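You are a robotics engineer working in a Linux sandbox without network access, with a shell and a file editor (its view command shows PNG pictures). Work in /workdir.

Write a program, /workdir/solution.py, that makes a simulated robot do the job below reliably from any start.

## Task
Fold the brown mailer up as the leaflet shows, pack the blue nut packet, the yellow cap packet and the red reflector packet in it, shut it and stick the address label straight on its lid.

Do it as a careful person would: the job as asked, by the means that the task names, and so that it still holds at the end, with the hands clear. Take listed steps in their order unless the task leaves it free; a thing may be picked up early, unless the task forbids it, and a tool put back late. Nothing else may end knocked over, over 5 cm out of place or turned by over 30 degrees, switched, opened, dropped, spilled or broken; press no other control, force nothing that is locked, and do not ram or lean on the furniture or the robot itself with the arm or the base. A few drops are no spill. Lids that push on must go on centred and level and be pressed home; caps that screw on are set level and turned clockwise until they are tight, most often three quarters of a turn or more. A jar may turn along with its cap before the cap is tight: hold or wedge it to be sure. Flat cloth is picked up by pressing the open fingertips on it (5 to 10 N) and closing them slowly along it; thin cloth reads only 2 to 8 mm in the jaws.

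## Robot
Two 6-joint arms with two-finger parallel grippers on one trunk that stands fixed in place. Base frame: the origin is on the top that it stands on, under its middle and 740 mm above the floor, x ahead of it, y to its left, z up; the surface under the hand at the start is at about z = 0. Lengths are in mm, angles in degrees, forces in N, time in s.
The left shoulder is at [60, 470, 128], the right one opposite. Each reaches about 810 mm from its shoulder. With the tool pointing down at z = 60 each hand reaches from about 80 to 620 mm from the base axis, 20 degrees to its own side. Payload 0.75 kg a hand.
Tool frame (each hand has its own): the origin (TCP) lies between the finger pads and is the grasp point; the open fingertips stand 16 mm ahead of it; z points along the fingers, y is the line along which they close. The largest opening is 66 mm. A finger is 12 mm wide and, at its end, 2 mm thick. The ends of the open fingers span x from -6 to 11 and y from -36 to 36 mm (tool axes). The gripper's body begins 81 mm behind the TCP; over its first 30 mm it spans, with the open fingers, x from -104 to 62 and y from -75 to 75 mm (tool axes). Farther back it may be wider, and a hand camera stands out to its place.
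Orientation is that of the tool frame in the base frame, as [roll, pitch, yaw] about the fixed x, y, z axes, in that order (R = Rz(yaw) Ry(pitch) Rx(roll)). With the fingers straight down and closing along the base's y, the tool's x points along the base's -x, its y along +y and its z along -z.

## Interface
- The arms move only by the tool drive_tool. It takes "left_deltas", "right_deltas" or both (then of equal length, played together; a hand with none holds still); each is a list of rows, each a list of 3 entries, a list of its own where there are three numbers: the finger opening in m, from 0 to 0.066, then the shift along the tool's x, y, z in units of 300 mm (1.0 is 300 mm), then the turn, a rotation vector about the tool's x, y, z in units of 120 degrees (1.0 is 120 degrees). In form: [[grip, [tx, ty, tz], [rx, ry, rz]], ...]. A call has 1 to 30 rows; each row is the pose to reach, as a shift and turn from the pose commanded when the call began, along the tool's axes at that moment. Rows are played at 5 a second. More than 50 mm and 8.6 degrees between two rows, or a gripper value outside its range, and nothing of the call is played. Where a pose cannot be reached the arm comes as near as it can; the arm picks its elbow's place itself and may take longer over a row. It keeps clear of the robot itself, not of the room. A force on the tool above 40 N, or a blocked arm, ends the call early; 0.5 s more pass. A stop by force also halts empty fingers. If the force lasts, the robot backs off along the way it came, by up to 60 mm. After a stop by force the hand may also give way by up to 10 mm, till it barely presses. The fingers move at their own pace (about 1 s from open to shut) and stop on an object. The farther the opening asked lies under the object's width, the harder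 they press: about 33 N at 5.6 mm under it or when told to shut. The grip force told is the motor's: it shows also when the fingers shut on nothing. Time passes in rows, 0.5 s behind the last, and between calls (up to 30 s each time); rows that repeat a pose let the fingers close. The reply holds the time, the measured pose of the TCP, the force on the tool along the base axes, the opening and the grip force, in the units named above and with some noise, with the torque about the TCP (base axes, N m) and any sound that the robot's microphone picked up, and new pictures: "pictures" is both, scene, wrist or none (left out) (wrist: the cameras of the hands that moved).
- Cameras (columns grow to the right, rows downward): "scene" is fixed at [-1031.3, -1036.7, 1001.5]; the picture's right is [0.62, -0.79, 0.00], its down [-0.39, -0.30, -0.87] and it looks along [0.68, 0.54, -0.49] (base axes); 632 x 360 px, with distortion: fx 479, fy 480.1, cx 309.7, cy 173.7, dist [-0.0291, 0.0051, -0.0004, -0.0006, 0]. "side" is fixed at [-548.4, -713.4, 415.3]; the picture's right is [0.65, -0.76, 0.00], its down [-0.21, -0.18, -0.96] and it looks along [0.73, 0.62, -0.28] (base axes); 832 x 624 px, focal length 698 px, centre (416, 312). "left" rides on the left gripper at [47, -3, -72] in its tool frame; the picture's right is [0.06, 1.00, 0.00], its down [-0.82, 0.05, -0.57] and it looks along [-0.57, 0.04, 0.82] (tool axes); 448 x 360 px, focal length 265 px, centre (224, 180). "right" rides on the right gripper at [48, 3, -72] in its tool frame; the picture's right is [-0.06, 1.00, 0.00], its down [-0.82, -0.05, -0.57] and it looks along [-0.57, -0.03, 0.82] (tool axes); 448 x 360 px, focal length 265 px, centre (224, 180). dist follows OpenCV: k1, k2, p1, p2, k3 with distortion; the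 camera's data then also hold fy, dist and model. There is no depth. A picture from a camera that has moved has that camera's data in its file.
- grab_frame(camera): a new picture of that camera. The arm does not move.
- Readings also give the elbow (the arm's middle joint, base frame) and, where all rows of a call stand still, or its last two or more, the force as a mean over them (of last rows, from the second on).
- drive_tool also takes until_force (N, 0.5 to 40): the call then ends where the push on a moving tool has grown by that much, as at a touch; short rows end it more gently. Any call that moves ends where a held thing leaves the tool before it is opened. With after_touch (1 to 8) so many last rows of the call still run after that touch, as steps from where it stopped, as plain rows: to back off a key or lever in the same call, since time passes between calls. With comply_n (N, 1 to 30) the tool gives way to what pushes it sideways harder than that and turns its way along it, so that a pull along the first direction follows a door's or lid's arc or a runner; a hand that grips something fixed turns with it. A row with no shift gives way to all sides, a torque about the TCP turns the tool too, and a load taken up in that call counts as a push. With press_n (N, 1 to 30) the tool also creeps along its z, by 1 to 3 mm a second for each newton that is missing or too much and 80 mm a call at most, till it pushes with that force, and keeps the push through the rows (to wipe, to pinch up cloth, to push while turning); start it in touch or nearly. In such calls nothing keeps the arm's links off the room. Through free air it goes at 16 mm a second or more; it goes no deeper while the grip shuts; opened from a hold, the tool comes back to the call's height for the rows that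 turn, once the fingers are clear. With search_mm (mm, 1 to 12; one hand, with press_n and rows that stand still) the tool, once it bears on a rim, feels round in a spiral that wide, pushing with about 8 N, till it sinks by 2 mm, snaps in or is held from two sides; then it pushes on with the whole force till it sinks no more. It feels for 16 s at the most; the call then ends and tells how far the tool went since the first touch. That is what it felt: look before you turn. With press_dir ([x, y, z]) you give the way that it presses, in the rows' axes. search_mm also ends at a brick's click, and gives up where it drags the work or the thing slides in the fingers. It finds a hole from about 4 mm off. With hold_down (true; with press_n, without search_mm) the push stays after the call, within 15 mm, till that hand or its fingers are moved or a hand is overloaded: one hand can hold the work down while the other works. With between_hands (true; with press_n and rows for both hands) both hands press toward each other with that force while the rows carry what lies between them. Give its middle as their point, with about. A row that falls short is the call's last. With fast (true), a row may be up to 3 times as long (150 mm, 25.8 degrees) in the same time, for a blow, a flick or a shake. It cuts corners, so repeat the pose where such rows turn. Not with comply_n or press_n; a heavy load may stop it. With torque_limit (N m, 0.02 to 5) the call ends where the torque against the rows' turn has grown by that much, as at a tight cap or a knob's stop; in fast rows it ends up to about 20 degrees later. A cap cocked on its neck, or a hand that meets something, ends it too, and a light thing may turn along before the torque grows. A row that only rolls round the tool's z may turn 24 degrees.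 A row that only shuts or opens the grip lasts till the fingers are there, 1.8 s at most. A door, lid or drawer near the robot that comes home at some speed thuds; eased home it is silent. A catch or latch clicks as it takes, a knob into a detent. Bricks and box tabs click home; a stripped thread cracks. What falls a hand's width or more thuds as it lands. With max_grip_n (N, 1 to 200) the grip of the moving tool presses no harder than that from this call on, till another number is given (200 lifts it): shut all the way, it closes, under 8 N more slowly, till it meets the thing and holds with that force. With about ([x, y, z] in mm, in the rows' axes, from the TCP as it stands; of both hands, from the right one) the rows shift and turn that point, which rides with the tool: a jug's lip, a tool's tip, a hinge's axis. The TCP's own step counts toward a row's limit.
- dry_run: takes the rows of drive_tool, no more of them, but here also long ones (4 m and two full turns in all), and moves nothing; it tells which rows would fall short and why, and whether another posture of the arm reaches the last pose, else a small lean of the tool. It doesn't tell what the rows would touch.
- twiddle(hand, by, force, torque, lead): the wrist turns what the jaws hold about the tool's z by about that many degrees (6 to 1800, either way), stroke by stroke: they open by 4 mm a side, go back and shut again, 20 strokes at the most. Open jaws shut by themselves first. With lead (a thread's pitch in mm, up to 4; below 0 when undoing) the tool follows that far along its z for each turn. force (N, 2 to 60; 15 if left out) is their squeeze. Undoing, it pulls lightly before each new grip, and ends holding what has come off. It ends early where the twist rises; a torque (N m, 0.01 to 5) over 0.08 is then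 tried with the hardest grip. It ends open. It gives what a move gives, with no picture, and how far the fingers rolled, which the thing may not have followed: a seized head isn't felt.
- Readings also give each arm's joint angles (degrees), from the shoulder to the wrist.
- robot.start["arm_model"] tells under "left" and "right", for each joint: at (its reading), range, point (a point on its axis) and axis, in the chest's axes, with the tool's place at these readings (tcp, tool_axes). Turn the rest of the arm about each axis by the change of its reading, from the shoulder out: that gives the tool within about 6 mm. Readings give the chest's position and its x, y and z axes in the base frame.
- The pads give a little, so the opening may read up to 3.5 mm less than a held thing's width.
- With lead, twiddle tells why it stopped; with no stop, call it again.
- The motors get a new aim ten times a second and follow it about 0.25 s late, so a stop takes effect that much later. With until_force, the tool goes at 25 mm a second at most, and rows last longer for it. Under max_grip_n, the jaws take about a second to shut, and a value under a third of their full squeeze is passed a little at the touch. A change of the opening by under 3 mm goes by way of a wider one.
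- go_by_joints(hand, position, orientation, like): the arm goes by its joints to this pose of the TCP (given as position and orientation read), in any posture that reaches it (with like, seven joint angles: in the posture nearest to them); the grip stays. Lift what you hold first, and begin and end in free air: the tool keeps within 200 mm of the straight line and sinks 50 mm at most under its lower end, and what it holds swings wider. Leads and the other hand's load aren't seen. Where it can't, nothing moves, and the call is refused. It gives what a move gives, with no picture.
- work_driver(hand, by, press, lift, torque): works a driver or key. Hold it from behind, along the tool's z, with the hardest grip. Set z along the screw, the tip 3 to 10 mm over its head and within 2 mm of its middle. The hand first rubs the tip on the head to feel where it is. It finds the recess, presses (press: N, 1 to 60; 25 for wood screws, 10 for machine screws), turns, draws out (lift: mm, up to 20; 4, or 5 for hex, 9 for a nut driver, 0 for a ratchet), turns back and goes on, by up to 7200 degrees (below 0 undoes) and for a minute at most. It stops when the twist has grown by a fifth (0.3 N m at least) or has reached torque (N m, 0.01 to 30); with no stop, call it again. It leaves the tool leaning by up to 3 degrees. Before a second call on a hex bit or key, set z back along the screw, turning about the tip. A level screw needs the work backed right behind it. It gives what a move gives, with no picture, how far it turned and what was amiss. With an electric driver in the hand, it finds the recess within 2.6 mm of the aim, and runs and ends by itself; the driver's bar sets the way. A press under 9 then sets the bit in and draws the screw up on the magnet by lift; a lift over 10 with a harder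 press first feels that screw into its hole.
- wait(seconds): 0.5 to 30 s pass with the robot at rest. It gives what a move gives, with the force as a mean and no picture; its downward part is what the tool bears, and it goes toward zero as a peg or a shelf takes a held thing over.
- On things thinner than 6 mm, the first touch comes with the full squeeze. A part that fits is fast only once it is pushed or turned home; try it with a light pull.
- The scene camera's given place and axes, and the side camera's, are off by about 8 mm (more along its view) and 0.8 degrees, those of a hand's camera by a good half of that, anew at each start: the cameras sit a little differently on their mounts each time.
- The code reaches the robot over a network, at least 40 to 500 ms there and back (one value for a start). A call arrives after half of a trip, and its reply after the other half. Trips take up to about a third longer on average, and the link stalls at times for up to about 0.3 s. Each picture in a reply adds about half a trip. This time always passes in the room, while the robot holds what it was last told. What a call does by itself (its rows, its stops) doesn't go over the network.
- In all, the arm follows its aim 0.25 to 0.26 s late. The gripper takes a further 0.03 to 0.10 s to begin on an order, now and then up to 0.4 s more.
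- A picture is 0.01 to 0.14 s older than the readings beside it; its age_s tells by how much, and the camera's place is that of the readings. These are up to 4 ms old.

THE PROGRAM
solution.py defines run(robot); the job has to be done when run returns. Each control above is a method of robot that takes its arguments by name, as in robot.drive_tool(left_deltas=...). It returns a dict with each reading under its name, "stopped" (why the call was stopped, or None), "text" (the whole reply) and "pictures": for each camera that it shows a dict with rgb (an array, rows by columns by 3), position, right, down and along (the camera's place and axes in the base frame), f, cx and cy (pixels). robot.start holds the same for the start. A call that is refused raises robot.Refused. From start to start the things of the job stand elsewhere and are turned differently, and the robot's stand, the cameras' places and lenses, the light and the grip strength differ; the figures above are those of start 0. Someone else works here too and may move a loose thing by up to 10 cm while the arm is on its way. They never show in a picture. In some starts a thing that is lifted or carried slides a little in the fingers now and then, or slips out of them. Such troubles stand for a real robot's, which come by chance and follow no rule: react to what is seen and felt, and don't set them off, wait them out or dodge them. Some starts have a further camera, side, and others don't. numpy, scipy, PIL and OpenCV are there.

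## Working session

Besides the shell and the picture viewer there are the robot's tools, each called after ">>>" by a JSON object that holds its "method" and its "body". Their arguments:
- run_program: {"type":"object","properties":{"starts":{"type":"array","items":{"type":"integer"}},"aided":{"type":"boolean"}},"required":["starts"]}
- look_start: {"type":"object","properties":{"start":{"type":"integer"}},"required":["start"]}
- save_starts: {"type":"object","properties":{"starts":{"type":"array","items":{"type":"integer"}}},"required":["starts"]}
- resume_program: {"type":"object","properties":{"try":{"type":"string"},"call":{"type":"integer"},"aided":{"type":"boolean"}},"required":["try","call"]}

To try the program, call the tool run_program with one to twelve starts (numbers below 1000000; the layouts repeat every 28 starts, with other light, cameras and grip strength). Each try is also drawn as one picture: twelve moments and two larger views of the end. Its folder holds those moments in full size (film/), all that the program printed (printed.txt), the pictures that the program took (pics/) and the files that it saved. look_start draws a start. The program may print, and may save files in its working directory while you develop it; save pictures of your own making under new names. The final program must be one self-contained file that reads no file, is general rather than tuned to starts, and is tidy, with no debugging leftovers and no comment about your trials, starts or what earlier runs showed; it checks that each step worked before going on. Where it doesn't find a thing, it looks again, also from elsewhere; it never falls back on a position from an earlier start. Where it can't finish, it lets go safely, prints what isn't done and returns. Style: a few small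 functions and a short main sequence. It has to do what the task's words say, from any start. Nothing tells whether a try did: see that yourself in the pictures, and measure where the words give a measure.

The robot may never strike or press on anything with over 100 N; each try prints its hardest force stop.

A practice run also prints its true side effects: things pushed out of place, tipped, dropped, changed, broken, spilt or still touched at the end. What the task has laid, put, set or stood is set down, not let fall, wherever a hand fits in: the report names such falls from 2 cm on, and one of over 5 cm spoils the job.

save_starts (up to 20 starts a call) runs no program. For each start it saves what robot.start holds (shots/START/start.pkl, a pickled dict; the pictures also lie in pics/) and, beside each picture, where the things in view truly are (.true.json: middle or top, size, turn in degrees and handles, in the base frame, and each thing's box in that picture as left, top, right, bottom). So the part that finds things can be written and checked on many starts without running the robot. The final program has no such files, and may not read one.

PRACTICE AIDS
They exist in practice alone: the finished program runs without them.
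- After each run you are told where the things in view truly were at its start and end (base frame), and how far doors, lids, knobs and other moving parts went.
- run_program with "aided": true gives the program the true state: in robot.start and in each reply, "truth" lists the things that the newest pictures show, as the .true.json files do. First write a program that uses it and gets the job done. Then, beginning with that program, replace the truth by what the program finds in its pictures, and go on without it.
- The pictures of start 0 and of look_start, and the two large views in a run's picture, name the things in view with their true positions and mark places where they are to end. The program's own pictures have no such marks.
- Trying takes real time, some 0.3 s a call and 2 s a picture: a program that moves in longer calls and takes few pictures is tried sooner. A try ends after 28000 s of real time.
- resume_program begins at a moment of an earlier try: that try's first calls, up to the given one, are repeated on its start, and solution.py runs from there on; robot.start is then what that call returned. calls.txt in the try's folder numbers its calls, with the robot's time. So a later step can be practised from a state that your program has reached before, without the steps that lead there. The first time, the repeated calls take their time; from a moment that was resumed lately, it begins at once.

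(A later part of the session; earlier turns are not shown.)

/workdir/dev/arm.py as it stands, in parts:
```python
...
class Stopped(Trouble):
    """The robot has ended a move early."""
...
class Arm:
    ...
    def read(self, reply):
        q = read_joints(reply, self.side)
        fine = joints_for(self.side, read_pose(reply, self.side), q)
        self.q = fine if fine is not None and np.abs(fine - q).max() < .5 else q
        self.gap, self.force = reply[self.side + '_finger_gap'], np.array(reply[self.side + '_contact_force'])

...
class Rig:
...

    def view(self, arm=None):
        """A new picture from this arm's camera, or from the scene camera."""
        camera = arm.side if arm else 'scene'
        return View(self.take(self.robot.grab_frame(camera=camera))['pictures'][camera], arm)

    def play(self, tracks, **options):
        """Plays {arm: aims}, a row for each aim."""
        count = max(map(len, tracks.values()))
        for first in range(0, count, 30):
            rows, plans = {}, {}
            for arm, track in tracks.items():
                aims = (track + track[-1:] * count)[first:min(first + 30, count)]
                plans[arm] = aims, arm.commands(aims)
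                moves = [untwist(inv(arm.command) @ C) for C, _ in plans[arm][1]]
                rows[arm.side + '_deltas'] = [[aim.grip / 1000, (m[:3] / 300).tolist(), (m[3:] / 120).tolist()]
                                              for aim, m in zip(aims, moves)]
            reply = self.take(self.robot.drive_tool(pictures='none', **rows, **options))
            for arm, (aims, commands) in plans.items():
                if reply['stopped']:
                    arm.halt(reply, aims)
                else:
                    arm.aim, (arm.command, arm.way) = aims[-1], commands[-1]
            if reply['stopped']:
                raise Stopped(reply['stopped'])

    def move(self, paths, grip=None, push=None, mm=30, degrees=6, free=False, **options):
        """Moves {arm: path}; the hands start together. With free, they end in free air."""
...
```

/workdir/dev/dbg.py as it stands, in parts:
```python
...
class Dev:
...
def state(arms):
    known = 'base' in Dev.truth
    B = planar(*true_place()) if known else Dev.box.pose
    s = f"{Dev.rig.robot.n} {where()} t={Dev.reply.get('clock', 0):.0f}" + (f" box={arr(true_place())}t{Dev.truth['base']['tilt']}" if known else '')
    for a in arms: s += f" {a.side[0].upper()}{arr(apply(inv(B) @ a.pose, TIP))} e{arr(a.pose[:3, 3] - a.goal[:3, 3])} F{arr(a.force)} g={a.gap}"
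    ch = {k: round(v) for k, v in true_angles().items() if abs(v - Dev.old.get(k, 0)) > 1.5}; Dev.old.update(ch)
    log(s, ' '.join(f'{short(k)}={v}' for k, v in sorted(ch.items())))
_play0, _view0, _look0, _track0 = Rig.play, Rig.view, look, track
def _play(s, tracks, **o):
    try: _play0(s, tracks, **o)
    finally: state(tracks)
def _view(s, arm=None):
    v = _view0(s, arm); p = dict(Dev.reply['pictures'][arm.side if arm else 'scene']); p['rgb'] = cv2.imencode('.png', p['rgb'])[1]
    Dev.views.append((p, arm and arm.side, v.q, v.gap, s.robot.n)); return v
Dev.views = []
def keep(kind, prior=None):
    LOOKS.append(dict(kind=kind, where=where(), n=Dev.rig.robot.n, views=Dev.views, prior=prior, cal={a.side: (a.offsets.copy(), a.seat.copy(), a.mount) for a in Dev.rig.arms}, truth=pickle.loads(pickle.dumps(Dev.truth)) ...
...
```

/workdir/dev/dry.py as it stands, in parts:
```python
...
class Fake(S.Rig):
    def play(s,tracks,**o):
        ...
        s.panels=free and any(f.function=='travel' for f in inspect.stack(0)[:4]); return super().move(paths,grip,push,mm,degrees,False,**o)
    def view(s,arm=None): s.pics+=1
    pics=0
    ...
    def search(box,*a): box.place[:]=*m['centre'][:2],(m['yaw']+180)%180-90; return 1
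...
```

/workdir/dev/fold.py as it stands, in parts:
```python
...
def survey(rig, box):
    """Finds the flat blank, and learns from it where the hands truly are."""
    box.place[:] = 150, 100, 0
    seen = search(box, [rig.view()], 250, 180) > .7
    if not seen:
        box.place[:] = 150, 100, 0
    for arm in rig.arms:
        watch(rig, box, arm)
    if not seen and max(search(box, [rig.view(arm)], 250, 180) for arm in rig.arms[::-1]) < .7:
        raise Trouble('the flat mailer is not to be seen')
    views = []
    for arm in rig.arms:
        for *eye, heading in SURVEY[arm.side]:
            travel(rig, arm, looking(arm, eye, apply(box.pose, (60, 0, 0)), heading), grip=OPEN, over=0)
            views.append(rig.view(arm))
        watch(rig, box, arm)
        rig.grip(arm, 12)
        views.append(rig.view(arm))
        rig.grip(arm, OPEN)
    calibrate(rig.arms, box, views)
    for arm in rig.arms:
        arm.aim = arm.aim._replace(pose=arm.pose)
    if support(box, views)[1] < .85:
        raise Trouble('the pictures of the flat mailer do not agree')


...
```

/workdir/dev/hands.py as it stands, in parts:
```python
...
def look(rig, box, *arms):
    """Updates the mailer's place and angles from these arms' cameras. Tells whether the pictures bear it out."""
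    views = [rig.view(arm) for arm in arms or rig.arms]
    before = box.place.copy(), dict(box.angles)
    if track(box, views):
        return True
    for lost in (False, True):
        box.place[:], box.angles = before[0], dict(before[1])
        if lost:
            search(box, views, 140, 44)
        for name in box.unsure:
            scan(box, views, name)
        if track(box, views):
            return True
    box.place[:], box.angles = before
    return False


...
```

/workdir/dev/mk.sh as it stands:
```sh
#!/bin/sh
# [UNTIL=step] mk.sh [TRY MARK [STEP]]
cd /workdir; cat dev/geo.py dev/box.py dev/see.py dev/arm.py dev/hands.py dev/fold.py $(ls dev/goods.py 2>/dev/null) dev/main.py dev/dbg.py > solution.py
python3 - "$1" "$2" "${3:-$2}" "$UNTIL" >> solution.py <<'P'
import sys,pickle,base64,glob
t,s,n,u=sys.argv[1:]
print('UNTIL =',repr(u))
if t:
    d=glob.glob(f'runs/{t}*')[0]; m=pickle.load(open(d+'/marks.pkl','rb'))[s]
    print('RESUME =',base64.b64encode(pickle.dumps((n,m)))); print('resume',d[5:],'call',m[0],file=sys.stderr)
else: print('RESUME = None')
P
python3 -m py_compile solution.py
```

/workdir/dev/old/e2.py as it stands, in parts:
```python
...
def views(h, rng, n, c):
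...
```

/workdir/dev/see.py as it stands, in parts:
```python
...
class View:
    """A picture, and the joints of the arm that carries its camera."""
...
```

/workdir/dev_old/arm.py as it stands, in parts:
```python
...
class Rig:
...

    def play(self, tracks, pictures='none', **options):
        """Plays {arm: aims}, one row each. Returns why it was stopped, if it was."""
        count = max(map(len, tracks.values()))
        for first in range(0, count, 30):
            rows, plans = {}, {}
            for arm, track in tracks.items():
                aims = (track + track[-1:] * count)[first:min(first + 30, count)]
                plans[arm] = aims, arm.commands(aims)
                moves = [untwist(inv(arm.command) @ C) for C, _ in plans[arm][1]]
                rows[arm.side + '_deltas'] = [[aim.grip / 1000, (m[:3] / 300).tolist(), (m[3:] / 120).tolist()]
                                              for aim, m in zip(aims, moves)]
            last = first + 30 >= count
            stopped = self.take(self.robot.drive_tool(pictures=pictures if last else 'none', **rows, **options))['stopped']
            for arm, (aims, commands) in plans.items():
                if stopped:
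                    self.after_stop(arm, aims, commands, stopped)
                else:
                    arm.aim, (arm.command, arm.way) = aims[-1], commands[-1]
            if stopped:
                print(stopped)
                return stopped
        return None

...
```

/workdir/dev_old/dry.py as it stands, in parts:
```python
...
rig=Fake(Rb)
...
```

>>> {"method": "run_program", "body": {"starts": [5,11], "aided": true}}

```text
start 5: the program crashed; ended at 1 s after 1 calls; force stops 0; side effects: none; picture: runs/046_start5/film.png
truly, at the start (base frame, mm): brown mailer middle [56.0, 177.0, 2.0], turned -97.0 degrees; blue nut packet middle [20.0, -139.0, 20.0], turned -1.0 degrees; brown mailer inside top [60.0, 176.0, 3.0], turned -97.0 degrees; yellow cap packet middle [27.0, -218.0, 20.0], turned 3.0 degrees; red reflector packet middle [121.0, -177.0, 20.0], turned -87.0 degrees; address label middle [219.0, -175.0, 87.0], turned -89.0 degrees; brown mailer right lid wing middle [213.0, 48.0, 2.0], turned to 0.0 degrees (shut 90.0, open 0.0); brown mailer tuck flap middle [305.0, 146.0, 2.0], turned to -0.0 degrees (shut 90.0, open 0.0); label feeder middle [262.0, -174.0, 49.0], turned -89.0 degrees; brown mailer lid middle [225.0, 156.0, 2.0], turned to -0.0 degrees (shut 90.0, open 0.0); brown mailer right back ear middle [125.0, 47.0, 2.0], turned to 0.0 degrees (shut 90.0, open 0.0); mailer leaflet middle [510.0, 162.0, 133.0], turned -98.0 degrees; brown mailer back wall middle [141.0, 166.0, 2.0], turned to -0.0 degrees (shut 90.0, open 0.0); spares board middle [151.0, -176.0, 6.0], turned -89.0 degrees; brown mailer left lid wing middle [239.0, 264.0, 2.0], turned to 0.0 degrees (shut 90.0, open 0.0); brown mailer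 right outer wall middle [40.0, 49.0, 2.0], turned to -0.0 degrees (shut 90.0, open 0.0)
truly, at the end (base frame, mm): brown mailer middle [56.0, 177.0, 2.0], turned -97.0 degrees; blue nut packet middle [20.0, -139.0, 20.0], turned -1.0 degrees; brown mailer inside top [60.0, 176.0, 3.0], turned -97.0 degrees; yellow cap packet middle [27.0, -218.0, 20.0], turned 3.0 degrees; red reflector packet middle [121.0, -177.0, 20.0], turned -87.0 degrees; address label middle [219.0, -175.0, 87.0], turned -89.0 degrees; brown mailer right lid wing middle [213.0, 48.0, 2.0], turned to 0.0 degrees (shut 90.0, open 0.0); brown mailer tuck flap middle [305.0, 146.0, 2.0], turned to -0.0 degrees (shut 90.0, open 0.0); label feeder middle [262.0, -174.0, 49.0], turned -89.0 degrees; brown mailer lid middle [225.0, 156.0, 2.0], turned to -0.0 degrees (shut 90.0, open 0.0); brown mailer right back ear middle [125.0, 47.0, 2.0], turned to 0.0 degrees (shut 90.0, open 0.0); mailer leaflet middle [510.0, 162.0, 133.0], turned -98.0 degrees; brown mailer back wall middle [141.0, 166.0, 2.0], turned to -0.0 degrees (shut 90.0, open 0.0); spares board middle [151.0, -176.0, 6.0], turned -89.0 degrees; brown mailer left lid wing middle [239.0, 264.0, 2.0], turned to 0.0 degrees (shut 90.0, open 0.0); brown mailer right outer wall middle [40.0, 49.0, 2.0], turned to -0.0 degrees (shut 90.0, open 0.0)
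truly, parts that move: brown mailer right lid wing turns from 90 (shut) to 0 (open) degrees: 0 at the start, 0 to 0 on the way, 0 at the end; brown mailer tuck flap turns from 90 (shut) to 0 (open) degrees: -0 at the start, -0 to -0 on the way, -0 at the end; brown mailer lid turns from 90 (shut) to 0 (open) degrees: -0 at the start, -0 to -0 on the way, -0 at the end; brown mailer right back ear turns from 90 (shut) to 0 (open) degrees: 0 at the start, 0 to 0 on the way, 0 at the end; brown mailer back wall turns from 90 (shut) to 0 (open) degrees: -0 at the start, -0 to -0 on the way, -0 at the end; brown mailer left lid wing turns from 90 (shut) to 0 (open) degrees: 0 at the start, 0 to 0 on the way, 0 at the end; brown mailer right outer wall turns from 90 (shut) to 0 (open) degrees: -0 at the start, -0 to -0 on the way, -0 at the end
Traceback (most recent call last):
  File "solution.py", line 1240, in run
    survey(rig, box); keep('survey'); log('cal', *[arr(v, 2) for a in rig.arms for v in (a.offsets, a.seat)], arr(box.place - true_place(), 1) if 'base' in Dev.truth else '')
    ~~~~~~^^^^^^^^^^
  File "solution.py", line 769, in survey
    seen = search(box, [rig.view()], 250, 180) > .7
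                        ~~~~~~~~^^
  File "solution.py", line 1208, in _view
    v = _view0(s, arm); p = dict(Dev.reply['pictures'][arm.side if arm else 'scene']); p['rgb'] = cv2.imencode('.png', p['rgb'])[1]
  File "solution.py", line 558, in view
    return View(self.take(self.robot.grab_frame(camera=camera))['pictures'][camera], arm)
                ~~~~~~~~~^^^^^^^^^^^^^^^^^^^^^^^^^^^^^^^^^^^^^^
  File "solution.py", line 552, in take
    arm.read(reply)
    ~~~~~~~~^^^^^^^
  File "solution.py", line 476, in read
    q = read_joints(reply, self.side)
  File "solution.py", line 104, in read_joints
    q = np.delete(reply[side + '_joint angles'], 2)
                  ~~~~~^^^^^^^^^^^^^^^^^^^^^^^^
KeyError: 'left_joint angles'

start 11: the program crashed; ended at 0 s after 1 calls; force stops 0; side effects: none; picture: runs/046_start11/film.png
truly, at the start (base frame, mm): brown mailer middle [103.0, 177.0, 2.0], turned -128.0 degrees; blue nut packet middle [49.0, -169.0, 20.0], turned -7.0 degrees; brown mailer inside top [106.0, 174.0, 3.0], turned -128.0 degrees; yellow cap packet middle [47.0, -249.0, 20.0], turned -3.0 degrees; red reflector packet middle [145.0, -217.0, 20.0], turned -93.0 degrees; address label middle [243.0, -226.0, 87.0], turned -95.0 degrees; yellow cloth middle [376.0, 582.0, 18.0], its own corners [[260.0, 544.0, 1.0], [351.0, 577.0, 1.0], [494.0, 676.0, 1.0], [387.0, 536.0, 55.0]], 21% lying open; label feeder middle [286.0, -229.0, 49.0], turned -95.0 degrees; brown mailer left inner wall middle [222.0, 328.0, 2.0], turned to 0.0 degrees (shut 90.0, open 0.0); brown mailer left wall top middle [202.0, 303.0, 2.0], turned to 0.0 degrees (shut 90.0, open 0.0); brown mailer left outer wall middle [182.0, 277.0, 2.0], turned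 to -0.0 degrees (shut 90.0, open 0.0); brown mailer left back ear middle [244.0, 218.0, 2.0], turned to 0.0 degrees (shut 90.0, open 0.0); spares board middle [175.0, -220.0, 6.0], turned -95.0 degrees; mailer leaflet middle [507.0, 129.0, 133.0], turned -99.0 degrees; brown mailer left front ear middle [110.0, 323.0, 2.0], turned to -0.0 degrees (shut 90.0, open 0.0); brown mailer left lid wing middle [305.0, 156.0, 2.0], turned to 0.0 degrees (shut 90.0, open 0.0)
truly, at the end (base frame, mm): brown mailer middle [103.0, 177.0, 2.0], turned -128.0 degrees; blue nut packet middle [49.0, -169.0, 20.0], turned -7.0 degrees; brown mailer inside top [106.0, 174.0, 3.0], turned -128.0 degrees; yellow cap packet middle [47.0, -249.0, 20.0], turned -3.0 degrees; red reflector packet middle [145.0, -217.0, 20.0], turned -93.0 degrees; address label middle [243.0, -226.0, 87.0], turned -95.0 degrees; yellow cloth middle [376.0, 582.0, 18.0], its own corners [[260.0, 544.0, 1.0], [351.0, 577.0, 1.0], [494.0, 676.0, 1.0], [387.0, 536.0, 55.0]], 21% lying open; label feeder middle [286.0, -229.0, 49.0], turned -95.0 degrees; brown mailer left inner wall middle [222.0, 328.0, 2.0], turned to 0.0 degrees (shut 90.0, open 0.0); brown mailer left wall top middle [202.0, 303.0, 2.0], turned to 0.0 degrees (shut 90.0, open 0.0); brown mailer left outer wall middle [182.0, 277.0, 2.0], turned to -0.0 degrees (shut 90.0, open 0.0); brown mailer left back ear middle [244.0, 218.0, 2.0], turned to 0.0 degrees (shut 90.0, open 0.0); spares board middle [175.0, -220.0, 6.0], turned -95.0 degrees; mailer leaflet middle [507.0, 129.0, 133.0], turned -99.0 degrees; brown mailer left front ear middle [110.0, 323.0, 2.0], turned to -0.0 degrees (shut 90.0, open 0.0); brown mailer left lid wing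 middle [305.0, 156.0, 2.0], turned to 0.0 degrees (shut 90.0, open 0.0)
truly, parts that move: brown mailer left inner wall turns from 90 (shut) to 0 (open) degrees: 0 at the start, 0 to 0 on the way, 0 at the end; brown mailer left wall top turns from 90 (shut) to 0 (open) degrees: 0 at the start, 0 to 0 on the way, 0 at the end; brown mailer left outer wall turns from 90 (shut) to 0 (open) degrees: -0 at the start, -0 to -0 on the way, -0 at the end; brown mailer left back ear turns from 90 (shut) to 0 (open) degrees: 0 at the start, 0 to 0 on the way, 0 at the end; brown mailer left front ear turns from 90 (shut) to 0 (open) degrees: -0 at the start, -0 to -0 on the way, -0 at the end; brown mailer left lid wing turns from 90 (shut) to 0 (open) degrees: 0 at the start, 0 to 0 on the way, 0 at the end
Traceback (most recent call last):
  File "solution.py", line 1240, in run
    survey(rig, box); keep('survey'); log('cal', *[arr(v, 2) for a in rig.arms for v in (a.offsets, a.seat)], arr(box.place - true_place(), 1) if 'base' in Dev.truth else '')
    ~~~~~~^^^^^^^^^^
  File "solution.py", line 769, in survey
    seen = search(box, [rig.view()], 250, 180) > .7
                        ~~~~~~~~^^
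  File "solution.py", line 1208, in _view
    v = _view0(s, arm); p = dict(Dev.reply['pictures'][arm.side if arm else 'scene']); p['rgb'] = cv2.imencode('.png', p['rgb'])[1]
  File "solution.py", line 558, in view
    return View(self.take(self.robot.grab_frame(camera=camera))['pictures'][camera], arm)
                ~~~~~~~~~^^^^^^^^^^^^^^^^^^^^^^^^^^^^^^^^^^^^^^
  File "solution.py", line 552, in take
    arm.read(reply)
    ~~~~~~~~^^^^^^^
  File "solution.py", line 476, in read
    q = read_joints(reply, self.side)
  File "solution.py", line 104, in read_joints
    q = np.delete(reply[side + '_joint angles'], 2)
                  ~~~~~^^^^^^^^^^^^^^^^^^^^^^^^
KeyError: 'left_joint angles'
```

```bash
cd /workdir; python3 - <<'E'
s=open('dev/arm.py').read()
a=s.index('    def view(self'); b=s.index('    def play(self')
s=s[:a]+'''    def views(self, *arms):
        """New pictures from these arms' cameras."""
        pictures = self.play({arm: [arm.aim] for arm in arms}, 'wrist')['pictures']
        return [View(pictures[arm.side], arm) for arm in arms]

    def scene(self):
        return View(self.robot.grab_frame(camera='scene')['pictures']['scene'])

'''+s[b:]
s=s.replace("def play(self, tracks, **options)","def play(self, tracks, pictures='none', **options)").replace("drive_tool(pictures='none',","drive_tool(pictures=pictures,").replace("""                raise Stopped(reply['stopped'])
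""","""                raise Stopped(reply['stopped'])
        return reply
""")
open('dev/arm.py','w').write(s)
s=open('dev/hands.py').read()
s=s.replace("views = [rig.view(arm) for arm in arms or rig.arms]","views = rig.views(*arms or rig.arms)")
open('dev/hands.py','w').write(s)
s=open('dev/fold.py').read()
s=s.replace("[rig.view()]","[rig.scene()]").replace("max(search(box, [rig.view(arm)], 250, 180) for arm in rig.arms[::-1])","search(box, rig.views(rig.left), 250, 180)").replace("views.append(rig.view(arm))","views += rig.views(arm)")
open('dev/fold.py','w').write(s)
s=open('dev/dbg.py').read()
s=s.replace("Rig.view,","Rig.views,").replace("""def _play(s, tracks, **o):
    try: _play0(s, tracks, **o)
    finally: state(tracks)""","""def _play(s, tracks, pictures='none', **o):
    try: return _play0(s, tracks, pictures, **o)
    finally: pictures == 'none' and state(tracks)""")
a=s.index('def _view('); b=s.index('Dev.views = []\ndef keep')
s=s[:a]+'''def _view(s, *arms):
    vs = _view0(s, *arms)
    for v in vs:
        p = dict(Dev.reply['pictures'][v.arm.side]); p['rgb'] = cv2.imencode('.png', p['rgb'])[1]; Dev.views.append((p, v.arm.side, v.q, v.gap, s.robot.n))
    return vs
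'''+s[b:]
open('dev/dbg.py','w').write(s)
s=open('dev/dry.py').read()
s=s.replace("    def view(s,arm=None): s.pics+=1","    def views(s,*a): s.pics+=len(a); return []\n    def scene(s): pass")
open('dev/dry.py','w').write(s)
E
UNTIL='right ears' sh dev/mk.sh
```

```text
(no output)
```

>>> {"method": "run_program", "body": {"starts": [5], "aided": true}}

```text
start 5: the program crashed; ended at 115 s after 38 calls; force stops 0; side effects: none; picture: runs/047_start5/film.png
truly, at the start (base frame, mm): brown mailer middle [56.0, 177.0, 2.0], turned -97.0 degrees; blue nut packet middle [20.0, -139.0, 20.0], turned -1.0 degrees; brown mailer inside top [60.0, 176.0, 3.0], turned -97.0 degrees; yellow cap packet middle [27.0, -218.0, 20.0], turned 3.0 degrees; red reflector packet middle [121.0, -177.0, 20.0], turned -87.0 degrees; address label middle [219.0, -175.0, 87.0], turned -89.0 degrees; brown mailer right lid wing middle [213.0, 48.0, 2.0], turned to 0.0 degrees (shut 90.0, open 0.0); brown mailer tuck flap middle [305.0, 146.0, 2.0], turned to -0.0 degrees (shut 90.0, open 0.0); label feeder middle [262.0, -174.0, 49.0], turned -89.0 degrees; brown mailer lid middle [225.0, 156.0, 2.0], turned to -0.0 degrees (shut 90.0, open 0.0); brown mailer right back ear middle [125.0, 47.0, 2.0], turned to 0.0 degrees (shut 90.0, open 0.0); mailer leaflet middle [510.0, 162.0, 133.0], turned -98.0 degrees; brown mailer back wall middle [141.0, 166.0, 2.0], turned to -0.0 degrees (shut 90.0, open 0.0); spares board middle [151.0, -176.0, 6.0], turned -89.0 degrees; brown mailer left lid wing middle [239.0, 264.0, 2.0], turned to 0.0 degrees (shut 90.0, open 0.0); brown mailer right outer wall middle [40.0, 49.0, 2.0], turned to -0.0 degrees (shut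 90.0, open 0.0)
truly, at the end (base frame, mm): brown mailer middle [56.0, 177.0, 2.0], turned -97.0 degrees; blue nut packet middle [20.0, -139.0, 20.0], turned -1.0 degrees; brown mailer inside top [60.0, 176.0, 3.0], turned -97.0 degrees; yellow cap packet middle [27.0, -218.0, 20.0], turned 3.0 degrees; red reflector packet middle [121.0, -177.0, 20.0], turned -87.0 degrees; address label middle [219.0, -175.0, 87.0], turned -89.0 degrees; brown mailer left back ear middle [154.0, 285.0, 2.0], turned to 0.0 degrees (shut 90.0, open 0.0); brown mailer right back ear middle [125.0, 47.0, 2.0], turned to 0.0 degrees (shut 90.0, open 0.0); brown mailer right lid wing middle [213.0, 48.0, 2.0], turned to 0.0 degrees (shut 90.0, open 0.0); brown mailer left lid wing middle [239.0, 264.0, 2.0], turned to 0.0 degrees (shut 90.0, open 0.0); brown mailer left inner wall middle [79.0, 368.0, 2.0], turned to 0.0 degrees (shut 90.0, open 0.0); brown mailer left wall top middle [75.0, 336.0, 2.0], turned to 0.0 degrees (shut 90.0, open 0.0); brown mailer left outer wall middle [71.0, 304.0, 2.0], turned to -0.0 degrees (shut 90.0, open 0.0); brown mailer right wall top middle [36.0, 17.0, 2.0], turned to 0.0 degrees (shut 90.0, open 0.0); brown mailer right inner wall middle [32.0, -15.0, 2.0], turned to 0.0 degrees (shut 90.0, open 0.0); brown mailer right outer wall middle [40.0, 49.0, 2.0], turned to -0.0 degrees (shut 90.0, open 0.0)
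truly, parts that move: brown mailer right lid wing turns from 90 (shut) to 0 (open) degrees: 0 at the start, 0 to 0 on the way, 0 at the end; brown mailer tuck flap turns from 90 (shut) to 0 (open) degrees: -0 at the start, -0 to -0 on the way, -0 at the end; brown mailer lid turns from 90 (shut) to 0 (open) degrees: -0 at the start, -0 to -0 on the way, -0 at the end; brown mailer right back ear turns from 90 (shut) to 0 (open) degrees: 0 at the start, 0 to 0 on the way, 0 at the end; brown mailer back wall turns from 90 (shut) to 0 (open) degrees: -0 at the start, -0 to -0 on the way, -0 at the end; brown mailer left lid wing turns from 90 (shut) to 0 (open) degrees: 0 at the start, 0 to 0 on the way, 0 at the end; brown mailer right outer wall turns from 90 (shut) to 0 (open) degrees: -0 at the start, -0 to -0 on the way, -0 at the end; brown mailer left back ear turns from 90 (shut) to 0 (open) degrees: 0 at the start, 0 to 0 on the way, 0 at the end
Traceback (most recent call last):
  File "solution.py", line 1246, in run
    survey(rig, box); keep('survey'); log('cal', *[arr(v, 2) for a in rig.arms for v in (a.offsets, a.seat)], arr(box.place - true_place(), 1) if 'base' in Dev.truth else '')
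    ~~~~~~^^^^^^^^^^
  File "solution.py", line 793, in survey
    raise Trouble('the pictures of the flat mailer do not agree')
<run_path>.Trouble: the pictures of the flat mailer do not agree
```

```bash
cd /workdir; cut -c1-200 runs/047_start5/log.txt | tail -n +20
```

```text
36 survey:786 t=111 box=[56 177 -7]t0 R[125 -172 270] e[-1 -1 2] F[1 3 1] g=12.8 
38 survey:788 t=115 box=[56 177 -7]t0 R[124 -172 271] e[-1 -1 3] F[0 1 -1] g=65.9 
```

```bash
cd /workdir; ls dev runs | head -100; wc -l dev/*.py
```

```text
dev:
arm.py
box.py
chk.py
dbg.py
dry.py
fold.py
geo.py
hands.py
main.py
mk.sh
mont.py
old
see.py
t.py

runs:
003_start0
004_start0
004_start1
004_start2
005_start0
006_start0
007_start0
008_start0
009_start0
010_start0
011_start0
012_start0
013_start0
014_start0
015_start0
016_start0
017_start0
018_start0
019_start0
020_start0
021_start0
022_start0
023_start0
024_start0
025_start0
026_start0
027_start0
028_start0
029_start0
030_start0
031_start0
032_start0
033_start0
034_start0
035_start0
036_start0
037_start0
038_start0
039_start0
040_start0
041_start0
042_start0
043_start0
044_start0
045_start0
046_start11
046_start5
047_start5
  167 dev/arm.py
   67 dev/box.py
   81 dev/chk.py
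   87 dev/dbg.py
   64 dev/dry.py
  365 dev/fold.py
  117 dev/geo.py
  167 dev/hands.py
   46 dev/main.py
   15 dev/mont.py
  243 dev/see.py
   43 dev/t.py
 1462 total
```

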